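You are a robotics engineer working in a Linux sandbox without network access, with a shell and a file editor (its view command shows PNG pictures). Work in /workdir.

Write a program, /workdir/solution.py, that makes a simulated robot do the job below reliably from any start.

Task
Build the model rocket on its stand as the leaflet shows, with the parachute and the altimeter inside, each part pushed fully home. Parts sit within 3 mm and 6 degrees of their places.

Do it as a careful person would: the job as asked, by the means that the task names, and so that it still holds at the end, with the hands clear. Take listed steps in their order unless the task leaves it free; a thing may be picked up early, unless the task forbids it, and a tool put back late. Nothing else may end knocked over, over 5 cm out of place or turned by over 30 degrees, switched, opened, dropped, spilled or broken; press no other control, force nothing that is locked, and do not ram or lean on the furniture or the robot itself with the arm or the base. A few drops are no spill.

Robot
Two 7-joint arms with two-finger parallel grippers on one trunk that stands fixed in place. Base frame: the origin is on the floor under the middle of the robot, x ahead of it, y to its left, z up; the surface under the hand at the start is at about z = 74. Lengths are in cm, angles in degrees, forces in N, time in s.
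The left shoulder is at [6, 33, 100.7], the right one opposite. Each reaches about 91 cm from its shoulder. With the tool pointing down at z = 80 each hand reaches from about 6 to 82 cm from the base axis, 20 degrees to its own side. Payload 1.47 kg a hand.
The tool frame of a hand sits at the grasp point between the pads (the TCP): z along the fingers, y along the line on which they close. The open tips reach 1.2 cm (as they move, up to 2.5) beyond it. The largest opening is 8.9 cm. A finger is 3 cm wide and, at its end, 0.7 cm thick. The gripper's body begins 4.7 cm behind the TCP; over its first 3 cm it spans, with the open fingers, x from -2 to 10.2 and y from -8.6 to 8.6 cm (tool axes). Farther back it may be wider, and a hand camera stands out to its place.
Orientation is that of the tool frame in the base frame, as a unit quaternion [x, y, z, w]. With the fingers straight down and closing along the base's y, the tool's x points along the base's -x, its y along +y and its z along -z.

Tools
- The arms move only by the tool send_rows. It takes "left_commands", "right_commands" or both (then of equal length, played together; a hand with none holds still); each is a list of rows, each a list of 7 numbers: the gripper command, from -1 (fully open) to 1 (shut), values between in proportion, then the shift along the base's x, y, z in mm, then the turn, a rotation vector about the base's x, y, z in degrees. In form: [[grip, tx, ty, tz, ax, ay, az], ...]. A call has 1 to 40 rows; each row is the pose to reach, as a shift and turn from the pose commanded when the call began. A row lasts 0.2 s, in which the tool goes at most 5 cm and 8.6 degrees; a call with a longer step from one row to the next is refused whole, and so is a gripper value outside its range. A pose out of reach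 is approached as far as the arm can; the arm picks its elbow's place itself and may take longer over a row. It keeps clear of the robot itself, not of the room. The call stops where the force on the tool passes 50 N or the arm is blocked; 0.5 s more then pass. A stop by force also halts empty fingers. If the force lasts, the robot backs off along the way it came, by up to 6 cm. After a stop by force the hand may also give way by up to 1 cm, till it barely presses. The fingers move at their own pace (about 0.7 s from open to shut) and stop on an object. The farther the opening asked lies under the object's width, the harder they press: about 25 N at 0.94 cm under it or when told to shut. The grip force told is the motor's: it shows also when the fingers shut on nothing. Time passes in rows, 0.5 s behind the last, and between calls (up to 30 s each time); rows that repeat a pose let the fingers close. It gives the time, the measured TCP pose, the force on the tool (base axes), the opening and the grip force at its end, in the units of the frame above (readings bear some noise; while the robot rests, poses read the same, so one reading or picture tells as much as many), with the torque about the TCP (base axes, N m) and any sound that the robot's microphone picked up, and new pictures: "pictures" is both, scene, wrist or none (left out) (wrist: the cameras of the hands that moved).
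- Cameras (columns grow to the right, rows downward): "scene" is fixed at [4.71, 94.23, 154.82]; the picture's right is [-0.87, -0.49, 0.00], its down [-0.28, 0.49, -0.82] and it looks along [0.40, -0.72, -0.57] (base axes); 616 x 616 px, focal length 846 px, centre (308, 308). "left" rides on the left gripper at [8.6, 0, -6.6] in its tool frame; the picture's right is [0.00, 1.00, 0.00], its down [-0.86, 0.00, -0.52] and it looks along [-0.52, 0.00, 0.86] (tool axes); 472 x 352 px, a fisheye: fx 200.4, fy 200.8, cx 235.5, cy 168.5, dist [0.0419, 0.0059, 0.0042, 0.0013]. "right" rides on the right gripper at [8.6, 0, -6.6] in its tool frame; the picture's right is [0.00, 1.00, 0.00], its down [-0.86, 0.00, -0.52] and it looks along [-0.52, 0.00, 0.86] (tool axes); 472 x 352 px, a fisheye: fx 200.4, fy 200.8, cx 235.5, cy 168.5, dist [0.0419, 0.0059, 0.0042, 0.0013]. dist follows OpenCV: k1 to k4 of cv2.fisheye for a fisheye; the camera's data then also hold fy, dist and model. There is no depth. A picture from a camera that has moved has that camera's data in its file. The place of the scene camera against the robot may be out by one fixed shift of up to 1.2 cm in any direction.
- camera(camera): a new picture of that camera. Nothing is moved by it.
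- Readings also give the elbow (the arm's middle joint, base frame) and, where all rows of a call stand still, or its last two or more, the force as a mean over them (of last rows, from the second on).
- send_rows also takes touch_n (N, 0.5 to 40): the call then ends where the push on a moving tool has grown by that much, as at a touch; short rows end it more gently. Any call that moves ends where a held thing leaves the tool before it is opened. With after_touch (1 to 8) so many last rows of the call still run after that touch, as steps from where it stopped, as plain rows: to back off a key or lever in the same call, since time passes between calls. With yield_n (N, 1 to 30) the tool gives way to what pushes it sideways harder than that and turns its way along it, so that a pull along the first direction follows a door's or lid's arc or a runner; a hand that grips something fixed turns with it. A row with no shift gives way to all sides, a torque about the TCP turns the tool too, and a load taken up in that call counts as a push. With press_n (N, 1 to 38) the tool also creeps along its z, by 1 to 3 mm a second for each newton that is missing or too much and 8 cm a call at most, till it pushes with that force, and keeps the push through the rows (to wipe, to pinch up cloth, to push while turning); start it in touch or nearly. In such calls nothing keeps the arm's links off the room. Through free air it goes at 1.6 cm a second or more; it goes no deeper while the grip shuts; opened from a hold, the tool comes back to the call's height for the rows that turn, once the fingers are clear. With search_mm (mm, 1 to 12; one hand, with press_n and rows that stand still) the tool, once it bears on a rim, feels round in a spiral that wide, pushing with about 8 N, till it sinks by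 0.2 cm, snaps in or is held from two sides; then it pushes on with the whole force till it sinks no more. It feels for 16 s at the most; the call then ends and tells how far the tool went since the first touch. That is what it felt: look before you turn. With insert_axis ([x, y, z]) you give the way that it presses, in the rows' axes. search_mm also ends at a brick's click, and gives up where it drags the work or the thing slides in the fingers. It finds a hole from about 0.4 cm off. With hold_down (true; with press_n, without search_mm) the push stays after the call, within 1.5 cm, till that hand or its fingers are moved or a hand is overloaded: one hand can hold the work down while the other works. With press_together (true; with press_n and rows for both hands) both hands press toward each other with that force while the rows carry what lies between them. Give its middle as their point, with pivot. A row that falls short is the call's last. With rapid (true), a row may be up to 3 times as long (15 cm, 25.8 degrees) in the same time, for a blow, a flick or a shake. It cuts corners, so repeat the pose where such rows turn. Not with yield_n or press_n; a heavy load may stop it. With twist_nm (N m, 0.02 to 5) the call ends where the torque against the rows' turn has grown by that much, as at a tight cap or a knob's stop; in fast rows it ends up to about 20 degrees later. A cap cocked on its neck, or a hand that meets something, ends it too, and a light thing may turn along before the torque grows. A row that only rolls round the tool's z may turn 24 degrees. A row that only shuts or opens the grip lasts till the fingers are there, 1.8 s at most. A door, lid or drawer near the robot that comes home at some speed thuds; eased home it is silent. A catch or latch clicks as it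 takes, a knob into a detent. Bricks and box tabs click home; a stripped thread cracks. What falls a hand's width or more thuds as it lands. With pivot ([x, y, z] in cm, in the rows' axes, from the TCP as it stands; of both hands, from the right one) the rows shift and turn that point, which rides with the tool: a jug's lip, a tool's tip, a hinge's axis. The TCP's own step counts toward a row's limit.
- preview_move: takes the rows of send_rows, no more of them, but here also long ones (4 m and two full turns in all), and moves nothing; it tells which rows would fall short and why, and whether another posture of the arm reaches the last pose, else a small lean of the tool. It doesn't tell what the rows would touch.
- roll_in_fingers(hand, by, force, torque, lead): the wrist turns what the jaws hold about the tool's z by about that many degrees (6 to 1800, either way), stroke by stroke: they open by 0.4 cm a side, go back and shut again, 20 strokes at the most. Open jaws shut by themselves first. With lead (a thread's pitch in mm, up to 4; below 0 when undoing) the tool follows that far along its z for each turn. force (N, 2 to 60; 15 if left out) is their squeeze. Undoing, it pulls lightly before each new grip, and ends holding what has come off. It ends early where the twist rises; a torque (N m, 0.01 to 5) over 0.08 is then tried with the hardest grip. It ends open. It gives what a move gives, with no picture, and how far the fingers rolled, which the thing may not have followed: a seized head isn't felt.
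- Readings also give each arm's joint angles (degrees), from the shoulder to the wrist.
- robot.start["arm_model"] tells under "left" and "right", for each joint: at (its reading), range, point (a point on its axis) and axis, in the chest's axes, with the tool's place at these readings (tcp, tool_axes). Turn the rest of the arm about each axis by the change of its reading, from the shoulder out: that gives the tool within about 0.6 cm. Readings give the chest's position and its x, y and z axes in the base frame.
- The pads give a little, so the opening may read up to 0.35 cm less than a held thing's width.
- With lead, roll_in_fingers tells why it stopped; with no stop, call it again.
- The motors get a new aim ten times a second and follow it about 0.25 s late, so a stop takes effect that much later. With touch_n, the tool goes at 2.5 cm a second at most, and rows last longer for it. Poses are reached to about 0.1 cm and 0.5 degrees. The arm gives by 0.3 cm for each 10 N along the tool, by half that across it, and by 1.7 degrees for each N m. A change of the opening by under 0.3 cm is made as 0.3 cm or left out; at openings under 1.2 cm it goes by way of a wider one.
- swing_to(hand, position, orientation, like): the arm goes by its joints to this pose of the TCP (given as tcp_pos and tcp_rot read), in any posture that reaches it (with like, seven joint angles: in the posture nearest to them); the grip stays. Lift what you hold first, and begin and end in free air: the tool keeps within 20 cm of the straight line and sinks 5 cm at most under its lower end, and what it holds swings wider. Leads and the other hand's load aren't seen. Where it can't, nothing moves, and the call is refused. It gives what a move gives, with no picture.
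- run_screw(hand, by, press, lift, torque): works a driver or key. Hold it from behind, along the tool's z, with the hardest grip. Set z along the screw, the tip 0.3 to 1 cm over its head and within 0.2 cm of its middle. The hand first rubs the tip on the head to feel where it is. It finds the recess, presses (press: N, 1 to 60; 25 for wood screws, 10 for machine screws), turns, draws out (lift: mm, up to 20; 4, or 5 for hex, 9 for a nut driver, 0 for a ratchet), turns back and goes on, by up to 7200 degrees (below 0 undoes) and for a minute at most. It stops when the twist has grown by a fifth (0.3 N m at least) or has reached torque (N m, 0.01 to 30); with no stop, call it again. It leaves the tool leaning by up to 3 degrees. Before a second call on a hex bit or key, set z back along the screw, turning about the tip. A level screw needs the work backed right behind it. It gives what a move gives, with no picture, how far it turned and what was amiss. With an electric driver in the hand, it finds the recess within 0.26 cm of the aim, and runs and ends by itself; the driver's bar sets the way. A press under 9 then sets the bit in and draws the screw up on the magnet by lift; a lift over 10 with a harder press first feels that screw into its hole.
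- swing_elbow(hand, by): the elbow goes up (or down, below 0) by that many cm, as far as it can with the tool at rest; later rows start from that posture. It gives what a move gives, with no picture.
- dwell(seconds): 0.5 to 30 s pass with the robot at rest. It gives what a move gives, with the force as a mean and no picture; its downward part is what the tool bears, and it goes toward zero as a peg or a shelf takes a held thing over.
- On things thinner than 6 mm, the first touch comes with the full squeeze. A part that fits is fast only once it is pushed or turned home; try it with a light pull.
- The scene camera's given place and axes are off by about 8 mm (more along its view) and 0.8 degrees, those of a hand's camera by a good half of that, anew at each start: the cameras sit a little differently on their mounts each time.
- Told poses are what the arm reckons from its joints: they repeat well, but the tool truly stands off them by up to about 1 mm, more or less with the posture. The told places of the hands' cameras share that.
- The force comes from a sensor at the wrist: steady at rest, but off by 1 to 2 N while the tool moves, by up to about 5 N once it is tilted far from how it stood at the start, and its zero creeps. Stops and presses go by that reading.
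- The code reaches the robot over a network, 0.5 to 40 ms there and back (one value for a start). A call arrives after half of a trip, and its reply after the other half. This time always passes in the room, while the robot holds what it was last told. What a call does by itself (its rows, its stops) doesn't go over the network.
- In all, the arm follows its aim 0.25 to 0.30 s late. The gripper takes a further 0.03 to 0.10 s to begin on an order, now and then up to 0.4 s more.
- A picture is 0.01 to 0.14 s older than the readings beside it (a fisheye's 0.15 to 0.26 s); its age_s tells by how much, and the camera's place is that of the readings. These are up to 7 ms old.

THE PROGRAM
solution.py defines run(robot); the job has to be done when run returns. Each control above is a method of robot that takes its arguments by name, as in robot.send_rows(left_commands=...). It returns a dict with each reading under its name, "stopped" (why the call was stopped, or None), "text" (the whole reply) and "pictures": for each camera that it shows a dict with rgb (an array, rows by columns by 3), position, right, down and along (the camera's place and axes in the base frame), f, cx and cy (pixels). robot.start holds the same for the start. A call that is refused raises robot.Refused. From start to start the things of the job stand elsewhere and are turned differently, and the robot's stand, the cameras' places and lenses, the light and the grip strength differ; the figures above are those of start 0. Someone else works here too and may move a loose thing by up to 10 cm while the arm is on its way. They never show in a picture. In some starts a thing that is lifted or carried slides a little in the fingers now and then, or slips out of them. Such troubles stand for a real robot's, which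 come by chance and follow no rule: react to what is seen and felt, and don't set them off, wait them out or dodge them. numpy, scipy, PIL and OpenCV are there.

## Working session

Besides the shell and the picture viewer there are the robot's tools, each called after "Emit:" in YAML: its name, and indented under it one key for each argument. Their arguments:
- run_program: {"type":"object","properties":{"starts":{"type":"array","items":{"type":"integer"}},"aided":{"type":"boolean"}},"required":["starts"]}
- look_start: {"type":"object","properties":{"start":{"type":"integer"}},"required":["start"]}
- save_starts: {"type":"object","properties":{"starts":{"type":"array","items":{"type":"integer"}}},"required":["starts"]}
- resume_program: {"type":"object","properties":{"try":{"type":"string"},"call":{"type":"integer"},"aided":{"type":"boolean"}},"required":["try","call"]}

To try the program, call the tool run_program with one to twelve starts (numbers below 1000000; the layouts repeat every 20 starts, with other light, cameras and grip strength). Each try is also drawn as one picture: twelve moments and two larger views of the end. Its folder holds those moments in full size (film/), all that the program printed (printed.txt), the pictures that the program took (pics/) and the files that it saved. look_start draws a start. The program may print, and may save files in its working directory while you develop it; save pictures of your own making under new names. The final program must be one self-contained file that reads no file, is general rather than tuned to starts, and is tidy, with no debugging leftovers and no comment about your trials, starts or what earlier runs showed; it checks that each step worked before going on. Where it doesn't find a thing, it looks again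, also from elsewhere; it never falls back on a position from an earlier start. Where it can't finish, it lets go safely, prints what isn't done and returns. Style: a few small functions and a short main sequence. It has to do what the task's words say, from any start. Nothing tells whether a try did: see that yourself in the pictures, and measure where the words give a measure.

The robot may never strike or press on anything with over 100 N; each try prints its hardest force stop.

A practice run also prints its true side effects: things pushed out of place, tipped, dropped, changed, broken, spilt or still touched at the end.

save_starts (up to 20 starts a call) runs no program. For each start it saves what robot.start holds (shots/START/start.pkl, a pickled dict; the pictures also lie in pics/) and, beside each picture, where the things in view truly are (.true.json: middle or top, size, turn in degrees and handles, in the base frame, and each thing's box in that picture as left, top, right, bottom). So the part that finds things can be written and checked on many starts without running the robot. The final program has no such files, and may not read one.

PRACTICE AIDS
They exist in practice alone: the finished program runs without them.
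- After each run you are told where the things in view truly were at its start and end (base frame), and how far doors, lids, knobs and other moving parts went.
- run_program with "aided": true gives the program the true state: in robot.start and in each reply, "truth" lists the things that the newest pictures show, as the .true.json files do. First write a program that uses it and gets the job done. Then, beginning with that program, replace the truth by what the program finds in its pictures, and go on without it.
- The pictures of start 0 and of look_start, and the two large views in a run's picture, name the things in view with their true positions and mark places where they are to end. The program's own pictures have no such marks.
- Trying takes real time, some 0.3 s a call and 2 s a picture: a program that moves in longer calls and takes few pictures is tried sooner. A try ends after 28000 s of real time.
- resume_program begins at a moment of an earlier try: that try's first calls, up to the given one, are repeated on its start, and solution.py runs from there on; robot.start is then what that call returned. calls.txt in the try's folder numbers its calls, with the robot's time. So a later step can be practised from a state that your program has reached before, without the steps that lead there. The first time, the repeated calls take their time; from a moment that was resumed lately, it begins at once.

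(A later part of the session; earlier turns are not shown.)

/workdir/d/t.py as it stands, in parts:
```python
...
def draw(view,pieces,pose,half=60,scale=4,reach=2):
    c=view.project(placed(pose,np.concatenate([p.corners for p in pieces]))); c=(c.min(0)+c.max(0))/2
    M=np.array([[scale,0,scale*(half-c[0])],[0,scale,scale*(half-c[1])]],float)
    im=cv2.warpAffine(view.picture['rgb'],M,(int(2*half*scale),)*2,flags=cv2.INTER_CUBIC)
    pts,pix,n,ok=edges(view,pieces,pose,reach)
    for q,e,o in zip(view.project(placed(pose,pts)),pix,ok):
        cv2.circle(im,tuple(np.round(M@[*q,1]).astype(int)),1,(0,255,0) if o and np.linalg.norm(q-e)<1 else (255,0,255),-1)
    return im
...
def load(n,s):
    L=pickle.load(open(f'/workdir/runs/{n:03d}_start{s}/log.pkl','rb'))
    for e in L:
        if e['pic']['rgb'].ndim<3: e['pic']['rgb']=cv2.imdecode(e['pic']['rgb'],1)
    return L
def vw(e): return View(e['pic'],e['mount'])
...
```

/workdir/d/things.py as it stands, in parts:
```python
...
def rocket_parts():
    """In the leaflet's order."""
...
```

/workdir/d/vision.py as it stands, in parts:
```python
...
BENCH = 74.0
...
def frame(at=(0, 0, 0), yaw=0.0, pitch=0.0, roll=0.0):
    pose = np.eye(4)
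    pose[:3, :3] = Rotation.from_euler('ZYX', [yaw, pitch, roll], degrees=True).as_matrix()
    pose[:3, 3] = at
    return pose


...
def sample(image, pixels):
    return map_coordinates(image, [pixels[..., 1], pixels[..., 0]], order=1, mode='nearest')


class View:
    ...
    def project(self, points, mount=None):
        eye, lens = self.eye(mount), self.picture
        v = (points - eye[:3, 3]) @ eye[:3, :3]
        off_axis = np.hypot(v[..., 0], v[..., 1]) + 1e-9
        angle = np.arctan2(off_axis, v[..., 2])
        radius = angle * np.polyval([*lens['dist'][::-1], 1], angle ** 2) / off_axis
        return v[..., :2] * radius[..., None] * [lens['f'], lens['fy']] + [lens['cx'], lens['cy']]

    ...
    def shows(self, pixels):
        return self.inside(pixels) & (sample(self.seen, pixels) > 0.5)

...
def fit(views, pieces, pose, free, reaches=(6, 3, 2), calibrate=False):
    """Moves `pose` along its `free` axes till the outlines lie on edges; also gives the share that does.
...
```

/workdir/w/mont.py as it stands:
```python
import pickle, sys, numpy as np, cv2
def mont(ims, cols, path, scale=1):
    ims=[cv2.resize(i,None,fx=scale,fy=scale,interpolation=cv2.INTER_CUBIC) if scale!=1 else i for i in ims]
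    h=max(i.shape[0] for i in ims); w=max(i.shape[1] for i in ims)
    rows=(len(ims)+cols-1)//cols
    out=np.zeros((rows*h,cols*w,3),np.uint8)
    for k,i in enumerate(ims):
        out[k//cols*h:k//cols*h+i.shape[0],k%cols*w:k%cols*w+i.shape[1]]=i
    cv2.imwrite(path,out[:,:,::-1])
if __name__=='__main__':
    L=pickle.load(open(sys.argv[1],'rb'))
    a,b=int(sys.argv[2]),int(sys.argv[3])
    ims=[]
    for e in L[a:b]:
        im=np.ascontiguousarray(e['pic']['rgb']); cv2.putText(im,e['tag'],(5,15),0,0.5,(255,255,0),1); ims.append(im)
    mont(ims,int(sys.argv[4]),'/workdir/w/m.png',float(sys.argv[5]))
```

View /workdir/runs/018_start2/film.png

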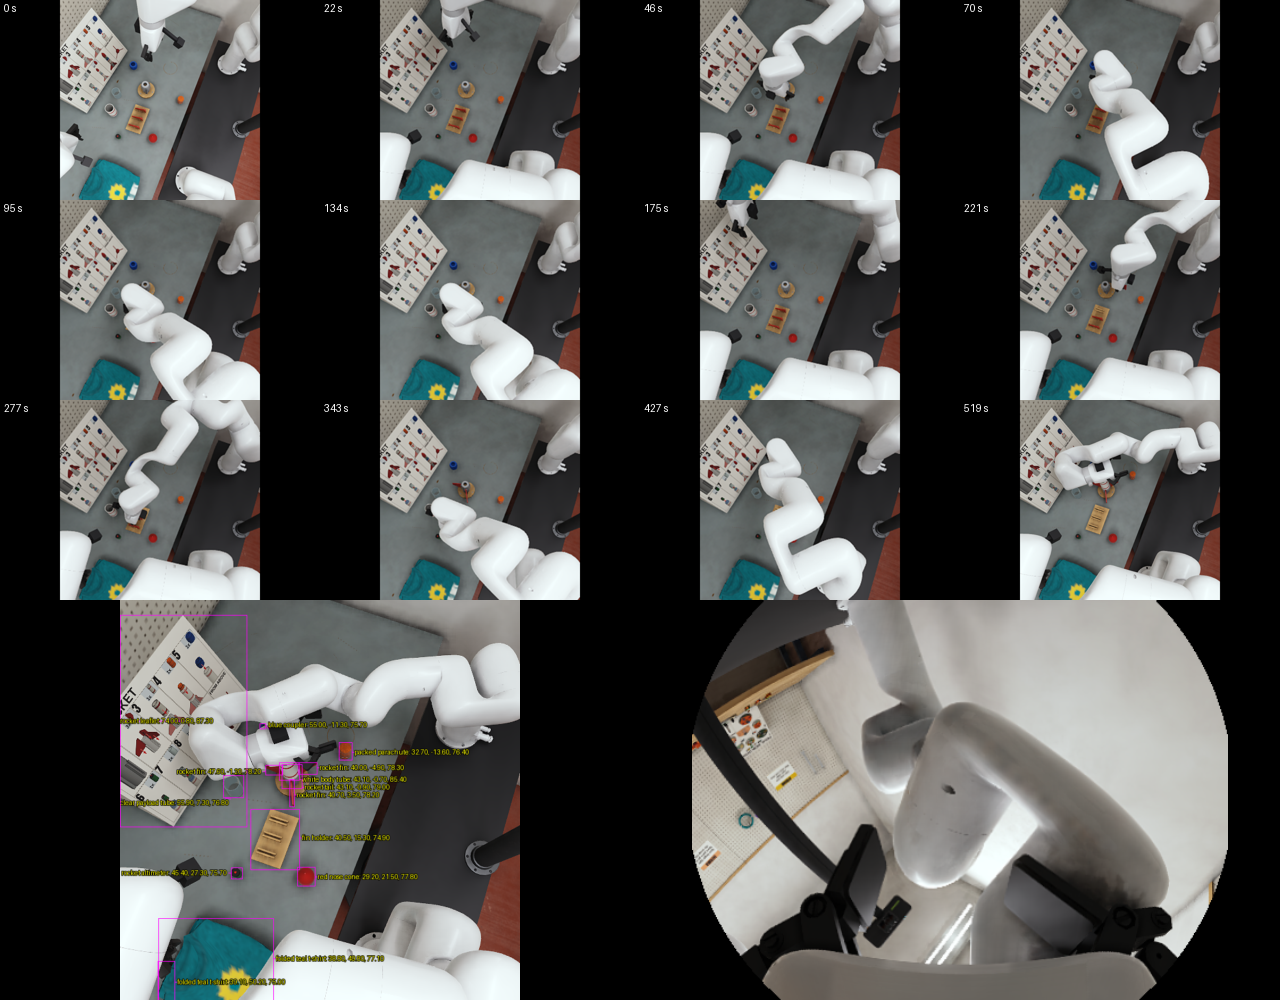

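```bash
cd /workdir; grep -E "seek|found|fins|seated|entered|home|stock|TROUBLE" runs/018_start2/out.txt | cut -c1-170; grep -v "      z " runs/018_start2/out.txt | grep -E "guess|grasp para" | cut -c1-170; grep -A8 "grasp para" runs/018_start2/out.txt | cut -c1-220
```

```text
  77  21   109 seek fin holder [40.41 15.36 74.8 ] err [ 0.07  0.12 -0.1 ] true [40.4, 15.2, 74.9] tilt 0/0
  77  21   109 fins [0.49 0.51 0.53 0.17 0.09 0.17]
  77  21   109 found body tube err [-0.25  0.11  0.  ] true [53.8, 17.0, 78.5] tilt 0/0
  77  21   109 found parachute NONE
  77  21   109 found coupler err [-0.19  0.2   0.03] true [55.0, -11.3, 75.7] tilt 0/0
  77  21   109 found altimeter err [-0.05  0.15 -0.05] true [45.4, 27.3, 75.7] tilt 0/0
  77  21   109 found clear tube err [0.22 0.09 0.  ] true [55.9, 7.3, 76.8] tilt 0/0
  77  21   109 found nose cone err [0.05 0.05 0.08] true [29.2, 21.5, 77.8] tilt 0/0
  92  25   147 seek parachute [40.27 15.88 75.77] NONE
 120  33   200 seek parachute [23.75 -2.17 76.4 ] err [-0.16  0.05 -0.  ] true [23.7, -2.2, 76.4] tilt 180/0
 145  36   243 entered fin 1 right 0 [0.02 0.02]
 155  36   254 home 0.09 [-0.9 -1.5  7. ]
 165  38   266 seated fin 1 0.66 -0.03 err [-0.1  -0.04  0.  ] true [47.7, -0.9, 78.2] tilt 0/1 [0.0]
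 191  41   307 entered fin 2 right 0 [0.   0.05]
 201  41   319 home 0.11 [-1.5 -0.8  7.9]
 211  43   331 seated fin 2 0.62 -0.04 err [-0.15  0.14  0.  ] true [40.4, 3.2, 78.2] tilt 0/1 [0.0]
 243  46   381 entered fin 3 left 0 [ 0.1  -0.03]
 254  46   394 home 0.11 [-2.5  2.7 11.9]
 264  48   406 seated fin 3 0.56 -0.12 err [-0.01  0.08  0.  ] true [40.4, -5.2, 78.2] tilt 0/1 [1.0]
 287  51   439 entered body tube left 0 [ 0.06 -0.01]
 292  51   444 home -0.00 [-2.8  3.  15.9]
 301  53   455 seated body tube 0.41 0.05 err [0.15 0.04 0.  ] true [42.7, -0.9, 85.3] tilt 0/0 [0.0]
 318  56   487 TROUBLE Traceback (most recent call last):
  77  21   109       guess parachute [40.27 15.88 75.77] [ 0.92  0.19 -0.34] vote 0.50 share 0.34 0.40
  77  21   109       guess parachute [40.39 15.59 76.35] [-0.84 -0.29  0.46] vote 0.49 share 0.31 0.36
  77  21   109       guess parachute [39.73 20.7  75.57] [ 1.   -0.04 -0.05] vote 0.47 share 0.28 0.32
  77  21   109       guess parachute [40.5  10.66 76.46] [-0.97 -0.13  0.19] vote 0.46 share 0.27 0.31
  77  21   109       guess parachute [40.67 11.3  75.94] [ 0.9   0.22 -0.37] vote 0.45 share 0.34 0.40
  77  21   109       guess parachute [40.09 20.32 75.86] [-0.93 -0.15  0.34] vote 0.44 share 0.27 0.32
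  77  21   109       guess parachute [38.96 17.89 76.86] [0.02 0.99 0.16] vote 0.42 share 0.33 0.38
  77  21   109       guess parachute [38.99 17.69 77.3 ] [-0.   -0.99 -0.12] vote 0.42 share 0.26 0.30
  77  21   109       guess parachute [39.08 16.53 78.6 ] [0.04 0.49 0.87] vote 0.36 share 0.27 0.32
  77  21   109       guess parachute [41.97 13.08 75.84] [-0.06  1.   -0.  ] vote 0.34 share 0.33 0.39
  92  25   147       guess parachute [39.97 19.96 76.04] [ 1.   -0.07 -0.06] vote 0.38 share 0.11 0.13
  92  25   147       guess parachute [40.38 14.64 78.51] [-0.87 -0.49  0.07] vote 0.36 share 0.10 0.12
  92  25   147       guess parachute [40.26 14.59 75.53] [0.99 0.12 0.08] vote 0.35 share 0.13 0.16
  92  25   147       guess parachute [39.95 19.65 76.43] [-1.    0.03  0.06] vote 0.34 share 0.11 0.13
  92  25   147       guess parachute [39.08 17.35 75.08] [-0.03  1.   -0.06] vote 0.33 share 0.21 0.25
  92  25   147       guess parachute [39.12 17.41 75.14] [ 0.07 -1.   -0.01] vote 0.32 share 0.20 0.24
  92  25   147       guess parachute [39.59 14.17 76.49] [0.2  0.23 0.95] vote 0.30 share 0.11 0.13
  92  25   147       guess parachute [39.12 18.4  78.4 ] [-0.08  0.57 -0.81] vote 0.28 share 0.15 0.18
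  92  25   147       guess parachute [40.55 11.33 77.24] [ 0.98 -0.03 -0.2 ] vote 0.27 share 0.15 0.17
  92  25   147       guess parachute [40.44 11.34 76.6 ] [-0.99 -0.05  0.12] vote 0.27 share 0.12 0.14
 107  29   177       guess parachute [23.75 -2.17 76.4 ] [0. 0. 1.] vote 0.73 share 0.89 0.88
 107  29   177       guess parachute [23.63 -2.2  76.33] [-0.72 -0.03  0.69] vote 0.69 share 0.55 0.64
 107  29   177       guess parachute [23.58 -2.15 76.4 ] [ 0. -0. -1.] vote 0.69 share 0.88 0.88
 107  29   177       guess parachute [24.03 -2.21 76.79] [ 0.7   0.02 -0.71] vote 0.65 share 0.53 0.63
 107  29   177       guess parachute [23.7  -2.17 76.34] [-0.06  0.01  1.  ] vote 0.60 share 0.75 0.88
 107  29   177       guess parachute [18.27 47.39 75.6 ] [0.03 1.   0.  ] vote 0.58 share 0.45 0.51
 107  29   177       guess parachute [23.69 -2.16 76.56] [ 0.05 -0.02 -1.  ] vote 0.57 share 0.75 0.88
 107  29   177       guess parachute [17.49 48.35 74.85] [-0.68 -0.38 -0.63] vote 0.57 share 0.46 0.55
 107  29   177       guess parachute [17.74 48.03 75.11] [-0.18 -0.97 -0.15] vote 0.56 share 0.45 0.53
 107  29   177       guess parachute [23.68 -2.16 76.56] [ 0.04 -0.02 -1.  ] vote 0.55 share 0.75 0.88
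 120  33   200       guess parachute [23.54 -2.15 76.4 ] [ 0. -0. -1.] vote 0.75 share 0.84 0.92
 120  33   200       guess parachute [23.54 -2.14 76.23] [-0.   -0.01  1.  ] vote 0.74 share 0.81 0.95
 120  33   200       guess parachute [23.6  -1.99 76.3 ] [ 0.35  0.83 -0.42] vote 0.69 share 0.24 0.29
 120  33   200       guess parachute [23.14 -1.98 76.68] [-0.92  0.38 -0.1 ] vote 0.68 share 0.23 0.27
 120  33   200       guess parachute [23.45 -2.36 76.39] [-0.34 -0.83 -0.43] vote 0.67 share 0.28 0.33
 120  33   200       guess parachute [22.77 -1.83 76.98] [ 0.92 -0.38  0.05] vote 0.67 share 0.27 0.32
 120  33   200       guess parachute [23.45 -2.36 76.38] [-0.33 -0.84 -0.43] vote 0.64 share 0.28 0.34
 120  33   200       guess parachute [23.86 -2.32 76.19] [ 0.81 -0.43 -0.39] vote 0.40 share 0.24 0.28
 120  33   200       guess parachute [24.04 -2.34 76.17] [-0.83  0.37  0.42] vote 0.37 share 0.24 0.29
 120  33   200       guess parachute [23.29 -2.71 76.56] [0.37 0.92 0.11] vote 0.36 share 0.29 0.34
 302  53   455 grasp parachute left yaw -179.23 up 0.94 rel -0.94 cost 2.70 room 3.13
 302  53   455 grasp parachute left yaw -179.23 up 0.94 rel -0.94 cost 2.70 room 3.13
 305  54   461    confirm parachute 0.75 [-0.1  0.   0. ] err [-0.06  0.06 -0.  ] true [23.7, -2.2, 76.4] tilt 180/0
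 308  55   465    confirm parachute 0.61 [0.07 0.02 0.  ] err [-0.13  0.08 -0.  ] true [23.7, -2.2, 76.4] tilt 180/0
 309  55   467    shut 3.29 [-0.2  0.2 -0.2]
 318  56   487 TROUBLE Traceback (most recent call last):
  File "solution.py", line 987, in run
    build(bench)
    ~~~~~^^^^^^^
  File "solution.py", line 976, in build
```

```bash
cd /workdir; grep -v "      z " runs/018_start4/out.txt | awk '/grasp clear/{c++} c>=2' | grep -v "^  File\|^    [a-z~]" | cut -c1-200 | head -52
```

```text
 428  69   616 grasp clear tube right yaw 169.91 up 1.00 rel -1.00 cost 0.44 room 3.92
 431  70   627    confirm clear tube 0.90 [-0.06 -0.02  0.  ] err [ 0.04 -0.13  0.  ] true [27.1, -12.1, 76.8] tilt 180/0
 434  71   631    confirm clear tube 0.79 [0.04 0.01 0.  ] err [ 0.07 -0.15  0.  ] true [27.1, -12.1, 76.8] tilt 180/0
 435  71   632    shut 4.20 [-0.7 -0.5 -0.2]
 444  72   654 TROUBLE Traceback (most recent call last):
                                        ~~~~~~~~~^^^^^^^^^^^^
                   ~~~~~~~~~~^^^^^^^^^^^^^^^^^^^^^^^^^
                                 ~~~~~~~~~~~~~~~~~~~^^
ValueError: attempt to get argmax of an empty sequence

 446  72   657 aside clear tube [ 42.71 -20.98  74.  ] 150.00
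 449  72   666    >> send_rows ["left hand out of reach, approached as far as the arm can: row 4 (row 4: the arm would meet the robot's body; short by 0.6 cm and 8.0 degrees)"]
 453  72   678    touch [-0.    0.   -0.01] [-0.7 -0.4 -0.3]
 456  72   682    >> send_rows ["left hand out of reach, approached as far as the arm can: row 2 (row 2: the arm would meet the robot's body; short by 0.0 cm and 9.0 degrees)"]
 457  72   683    >> send_rows ["left hand out of reach, approached as far as the arm can: row 1 (row 1: the arm would meet the robot's body; short by 0.0 cm and 7.0 degrees)"]
 458  72   683    >> send_rows ["left hand out of reach, approached as far as the arm can: row 1 (row 1: the arm would meet the robot's body; short by 0.0 cm and 7.0 degrees)"]
 459  72   684    >> send_rows ["left hand out of reach, approached as far as the arm can: row 1 (row 1: the arm would meet the robot's body; short by 0.0 cm and 7.0 degrees)"]
 464  72   694 END ['clear tube', 'nose cone']
```

```bash
cd /workdir; grep -h -E "seated|entered|home|fins" runs/018_start[456]/out.txt | cut -c16-120 | awk '/^entered/{e=$(NF-2)" "$(NF-1)" "$NF; if($0~/\[ /) e=$(NF-3)" "$(NF-1)" "$NF} /^home/{h=$2} /^seated/{sub(/true.*tilt/,""); print $0, "|", e, "|", h} /^fins/{print}'; cd d; cat > t16.py <<'E'
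from t import *
for n,s in [(18,2),(18,4),(18,5),(18,6),(16,1),(16,7),(16,8),(16,9),(15,3),(15,0),(15,10)]:
    L=load(n,s); o=[]
    for nm,dz in (('packed parachute',0),('fin holder',0),('rocket fin',0),('red nose cone',0)):
        W=[]
        for e in L[:30]:
            ts=[t for t in e['truth'] if t['name']==nm]
            if not ts: continue
            v=vw(e); t=ts[0]; c=np.array(t['centre'])
            P=c+np.random.randn(60,3)*([0.5,0.5,0.5] if 'holder' not in nm else [2,2,0])
            p=v.project(P); p=p[v.shows(p)]
            if len(p): W.append(np.stack([sample(v.warm,p),np.degrees(np.arctan2(sample(v.blue,p),sample(v.warm,p)))],1))
        W=np.concatenate(W); W=W[W[:,0]>0.1]
        if 'holder' in nm: W=W[W[:,1]<-22]
        o.append('%s w%s h%s'%(nm[-6:],np.percentile(W[:,0],[10,50,90]),np.percentile(W[:,1],[10,90]).round()))
    print(s,' | '.join(o[:2]+o[3:]))
E
python3 t16.py
```

```text
fins [0.19 0.1  0.2  0.62 0.61 0.65]
seated fin 1 0.42 -0.17 err [0.03 0.12 0.  ]  0/1 [0.0] | 0 0.01 -0.03] | 0.12
seated fin 2 0.56 0.24 err [ 0.14 -0.04  0.  ]  0/1 [0.0] | 0 [-0.04 0.05] | 0.09
seated fin 3 0.61 0.12 err [-0.12 -0.06  0.  ]  0/1 [0.0] | 0 [-0.04 0.01] | 0.08
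seated body tube 0.52 0.12 err [ 0.09 -0.    0.  ]  0/0 [0.0] | 0 [0.01 0.05] | 0.01
seated parachute 0.22 0.07 err [-0.01  0.1   0.  ]  0/0 [0.0] | 0 [0.02 0.02] | 0.01
seated coupler 0.45 0.13 err [ 0.09 -0.    0.03]  0/0 [0.0] | 0 [0.03 0.02] | -0.02
seated altimeter 0.30 -0.13 err [ 0.01  0.22 -0.05]  0/0 [0.0] | 0 [-0.06 0.04] | 0.02
seated clear tube 0.00 0.00 err [15.61  6.12 17.  ]  0/0 [0.0] | 0 [-0.06 0.04] | 0.02
fins [0.21 0.12 0.23 0.67 0.61 0.63]
seated fin 1 0.65 -0.11 err [ 0.1  -0.06  0.  ]  0/1 [-1.0] | [-0.02 -0. ] | 0.10
seated fin 2 0.44 0.12 err [0.12 0.11 0.  ]  0/1 [1.0] | 2 [-0.02 0.17] | 0.08
seated fin 3 0.53 0.17 err [ 0.02 -0.17  0.  ]  0/1 [0.0] | 1 [-0.02 -0.18] | 0.10
seated body tube 0.43 0.10 err [ 0.08 -0.15  0.  ]  0/0 [0.0] | [-0.01 0. ] | 0.03
seated parachute 0.31 0.02 err [-0.02 -0.15  0.  ]  0/0 [0.0] | 0 [0.11 0.05] | 0.03
seated coupler 0.46 0.10 err [ 0.08 -0.15  0.03]  0/0 [0.0] | 0 [-0.03 0.06] | -0.04
seated altimeter 0.25 -0.10 err [ 0.16 -0.16 -0.05]  0/0 [0.0] | 0 [-0.03 0.02] | 0.01
seated clear tube 0.46 0.01 err [0.16 0.04 0.  ]  0/0 [0.0] | 0 0.02 -0.02] | -0.01
seated nose cone 0.56 0.17 err [-0.02 -0.15  0.02]  0/0 [0.0] | 0 [-0.02 -0.04] | 0.03
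fins [0.59 0.59 0.62 0.18 0.13 0.17]
seated fin 1 0.74 -0.02 err [-0.01  0.07  0.  ]  0/1 [-1.0] | 0 0.02 -0.02] | 0.08
seated fin 2 0.64 -0.14 err [-0.28  0.04  0.  ]  0/1 [-1.0] | [-0.02 0. ] | 0.12
seated fin 3 0.67 0.07 err [-0.05  0.06  0.  ]  0/1 [-1.0] | [ -0. ] | 0.13
seated body tube 0.51 0.07 err [-0.15  0.06  0.  ]  0/0 [-1.0] | 0 [-0.03 -0.02] | 0.01
seated parachute 0.23 0.09 err [-0.05  0.26  0.  ]  0/0 [-1.0] | 0 0. -0.02] | 0.01
seated coupler 0.34 0.09 err [-0.05  0.16  0.03]  0/0 [-1.0] | 0 0.03 -0.03] | 0.01
seated altimeter 0.17 0.07 err [ 0.07  0.29 -0.05]  0/0 [-1.0] | 0 [0.02 0.01] | 0.00
seated altimeter 0.25 -0.08 err [ 0.07  0.29 -0.05]  0/0 [-1.0] | 0 [0.02 0.01] | 0.00
seated clear tube 0.49 0.16 err [-0.05  0.16  0.  ]  0/0 [-1.0] | 0 0.03 -0.01] | -0.02
seated nose cone 0.38 -0.06 err [0.07 0.19 0.02]  0/0 [-1.0] | 0 [-0.02 -0.03] | 0.03
2 achute w[0.52 0.75 0.92] h[-44. -23.] | holder w[0.26 0.35 0.67] h[-53. -29.] | e cone w[1.24 1.43 1.5 ] h[-5. -3.]
4 achute w[0.55 0.83 0.94] h[-43. -24.] | holder w[0.29 0.37 0.65] h[-53. -30.] | e cone w[1.31 1.44 1.54] h[-4. -2.]
5 achute w[0.54 0.82 0.92] h[-47. -24.] | holder w[0.28 0.33 0.56] h[-52. -33.] | e cone w[1.36 1.46 1.55] h[-4. -2.]
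6 achute w[0.62 0.85 0.95] h[-48. -26.] | holder w[0.27 0.37 0.64] h[-52. -29.] | e cone w[1.35 1.42 1.56] h[-4. -3.]
1 achute w[0.51 0.8  0.95] h[-47. -23.] | holder w[0.28 0.34 0.65] h[-54. -31.] | e cone w[1.37 1.47 1.54] h[-4. -2.]
7 achute w[0.59 0.87 0.96] h[-46. -24.] | holder w[0.27 0.34 0.52] h[-52. -33.] | e cone w[1.3  1.44 1.55] h[-5. -2.]
8 achute w[0.57 0.8  0.94] h[-47. -25.] | holder w[0.27 0.34 0.57] h[-53. -32.] | e cone w[1.38 1.44 1.5 ] h[-4. -3.]
9 achute w[0.51 0.84 0.97] h[-43. -26.] | holder w[0.3  0.36 0.62] h[-51. -30.] | e cone w[1.3  1.44 1.55] h[-4. -3.]
3 achute w[0.55 0.8  0.96] h[-49. -24.] | holder w[0.26 0.34 0.6 ] h[-53. -31.] | e cone w[1.36 1.45 1.52] h[-4. -3.]
0 achute w[0.59 0.83 0.94] h[-50. -26.] | holder w[0.28 0.37 0.72] h[-54. -28.] | e cone w[1.37 1.45 1.52] h[-4. -2.]
10 achute w[0.61 0.81 0.96] h[-50. -27.] | holder w[0.23 0.29 0.55] h[-54. -33.] | e cone w[1.31 1.38 1.48] h[-5. -3.]
```

```bash
cd /workdir/d; cat > t17.py <<'E'
from t import *
for n,s in [(18,2),(18,4),(18,5),(18,6)]:
    L=load(n,s); S=[e for e in L if 'seated' in e['tag']]; P={t.name:t for t in rocket_parts()}; names=list(P); o=[]
    for a,b in zip(S[::2],S[1::2]):
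        V=[vw(a),vw(b)]; nm=a['todo'][0]; th=P[nm]; pose=a['poses'][nm]
        r=[]
        for t in [th]+([P[names[names.index(nm)+1]]] if nm!='nose cone' else []):
            if t is th: p=pose
            elif t.round: p=frame([*a['poses']['tail'][:2,3],BENCH+t.seat])
            else: p=a['poses']['tail']@frame(yaw=t.slot)@frame((2.02,0,1.7))
            q,sh=fit(V,t.pieces[:1],p,[Z]); r.append('%.2f(%+.1f)'%(sh,q[2,3]-p[2,3]))
        o.append(nm[:5]+' '+' next '.join(r))
    print(s,' | '.join(o))
E
python3 t17.py
```

```text
2 fin 1 0.69(-0.0) next 0.00(+0.0) | fin 2 0.68(-0.0) next 0.00(+0.0) | fin 3 0.59(-0.1) next 0.04(-0.1) | body  0.37(-1.2) next 0.01(-0.0)
4 fin 1 0.44(-0.2) next 0.00(+0.0) | fin 2 0.62(+0.2) next 0.00(+0.0) | fin 3 0.64(+0.1) next 0.02(+0.1) | body  0.50(+0.1) next 0.00(+0.7) | parac 0.22(+0.1) next 0.04(+0.1) | coupl 0.39(+0.1) next 0.00(+0.0) | altim 0.13(+0.7) next 0.00(+0.0) | clear 0.00(+0.0) next 0.02(-0.2)
5 fin 1 0.78(-0.1) next 0.00(+0.0) | fin 2 0.45(+0.1) next 0.00(+0.0) | fin 3 0.56(+0.2) next 0.02(+0.3) | body  0.42(+0.1) next 0.01(-0.0) | parac 0.31(+0.0) next 0.00(-2.3) | coupl 0.50(+0.1) next 0.00(+0.0) | altim 0.09(+0.7) next 0.00(+0.0) | clear 0.46(+0.0) next 0.02(-0.2) | nose  0.62(+0.2)
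6 fin 1 0.79(-0.0) next 0.00(+0.0) | fin 2 0.70(-0.1) next 0.00(+0.0) | fin 3 0.70(+0.1) next 0.02(-0.1) | body  0.50(+0.1) next 0.00(+0.0) | parac 0.23(+0.1) next 0.00(+0.0) | coupl 0.37(+0.1) next 0.00(+0.0) | altim 0.01(+0.8) next 0.00(+0.0) | altim 0.08(+0.8) next 0.00(+0.0) | clear 0.49(+0.2) next 0.03(+0.5) | nose  0.47(-0.2)
```

```bash
cd /workdir/d; cat > t18.py <<'E'
from t import *
ims=[]
for n,s in [(18,6),(18,5)]:
    L=load(n,s); S=[e for e in L if 'seated' in e['tag']]; P={t.name:t for t in rocket_parts()}
    for nm in ('parachute','altimeter'):
        for e in [e for e in S if e['todo'][0]==nm][:2]:
            ims.append(draw(vw(e),P[nm].pieces,e['poses'][nm],half=45,scale=3.5))
mont(ims,4,'/workdir/w/m.png')
E
python3 t18.py
```

```text
(no output)
```

View /workdir/w/m.png

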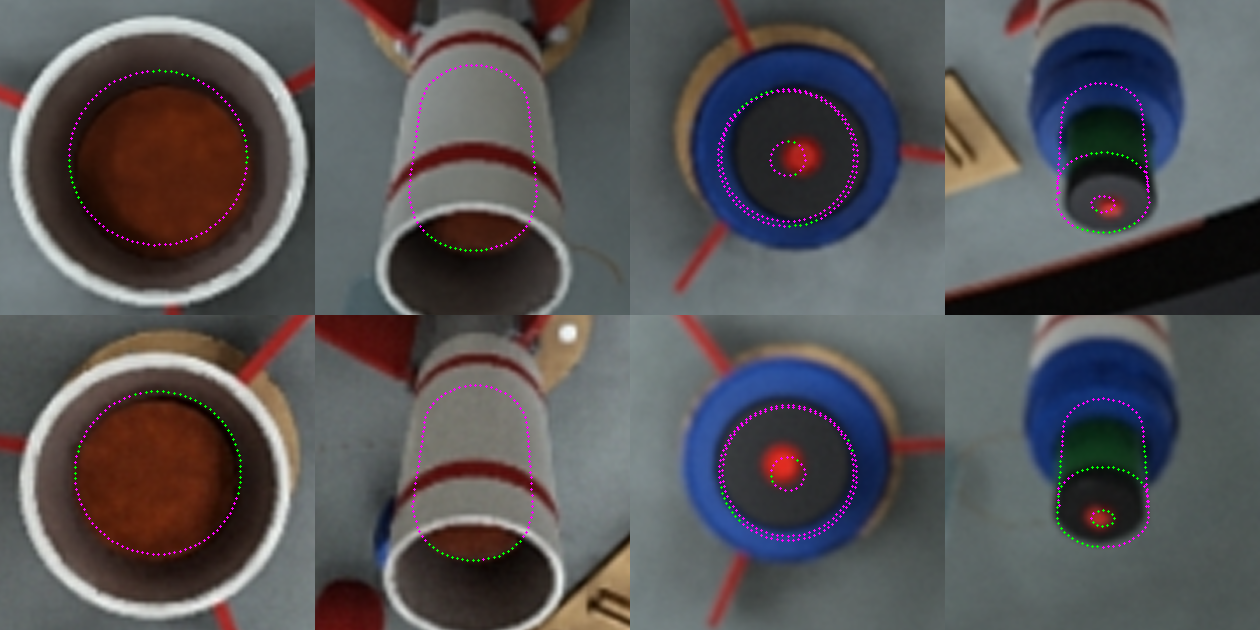

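```bash
cd /workdir/d; sed -i 's/q,sh=fit(V,t.pieces\[:1\],p,\[Z\]); r.append(.%.2f(%+.1f).%(sh,q\[2,3\]-p\[2,3\]))/q,sh=fit(V,t.pieces,p,[X,Y,Z]); r.append("%.2f(%.1f,%+.1f)"%(sh,apart(q[:3,3],p[:3,3]),q[2,3]-p[2,3]))/' t17.py; python3 t17.py
```

```text
2 fin 1 0.67(0.1,+0.0) next 0.00(0.0,+0.0) | fin 2 0.68(0.2,+0.1) next 0.00(0.0,+0.0) | fin 3 0.64(0.1,+0.0) next 0.07(0.1,-0.1) | body  0.65(0.1,-0.0) next 0.01(0.2,+0.0)
4 fin 1 0.68(0.1,+0.0) next 0.00(0.0,+0.0) | fin 2 0.70(0.1,+0.1) next 0.00(0.0,+0.0) | fin 3 0.64(0.1,+0.1) next 0.09(0.1,+0.1) | body  0.81(0.1,-0.0) next 0.05(0.9,+3.4) | parac 0.38(0.3,+0.0) next 0.22(0.2,-0.2) | coupl 0.82(0.2,-0.0) next 0.27(0.3,-1.5) | altim 0.47(0.2,+0.1) next 0.00(0.0,+0.0) | clear 0.00(0.0,+0.0) next 0.04(0.5,-0.1)
5 fin 1 0.71(0.2,+0.0) next 0.00(0.0,+0.0) | fin 2 0.71(0.2,+0.0) next 0.00(0.0,+0.0) | fin 3 0.77(0.2,+0.1) next 0.05(0.4,-0.1) | body  0.83(0.1,-0.1) next 0.02(0.3,+0.0) | parac 0.37(0.1,+0.1) next 0.15(0.1,+0.5) | coupl 0.83(0.2,-0.0) next 0.30(0.1,-1.1) | altim 0.54(0.2,+0.1) next 0.00(0.0,+0.0) | clear 0.63(0.1,+0.0) next 0.02(0.1,+0.5) | nose  0.90(0.2,-0.0)
6 fin 1 0.72(0.1,+0.0) next 0.00(0.0,+0.0) | fin 2 0.69(0.1,-0.0) next 0.00(0.0,+0.0) | fin 3 0.72(0.1,+0.1) next 0.05(0.1,-0.1) | body  0.85(0.1,-0.0) next 0.01(0.5,+0.4) | parac 0.52(0.3,-0.1) next 0.12(0.1,+0.6) | coupl 0.85(0.2,-0.0) next 0.12(0.1,+0.6) | altim 0.55(0.2,+0.2) next 0.00(0.0,+0.0) | altim 0.47(0.2,+0.2) next 0.00(0.0,+0.0) | clear 0.91(0.2,-0.0) next 0.01(0.1,+0.2) | nose  0.84(0.2,-0.0)
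```

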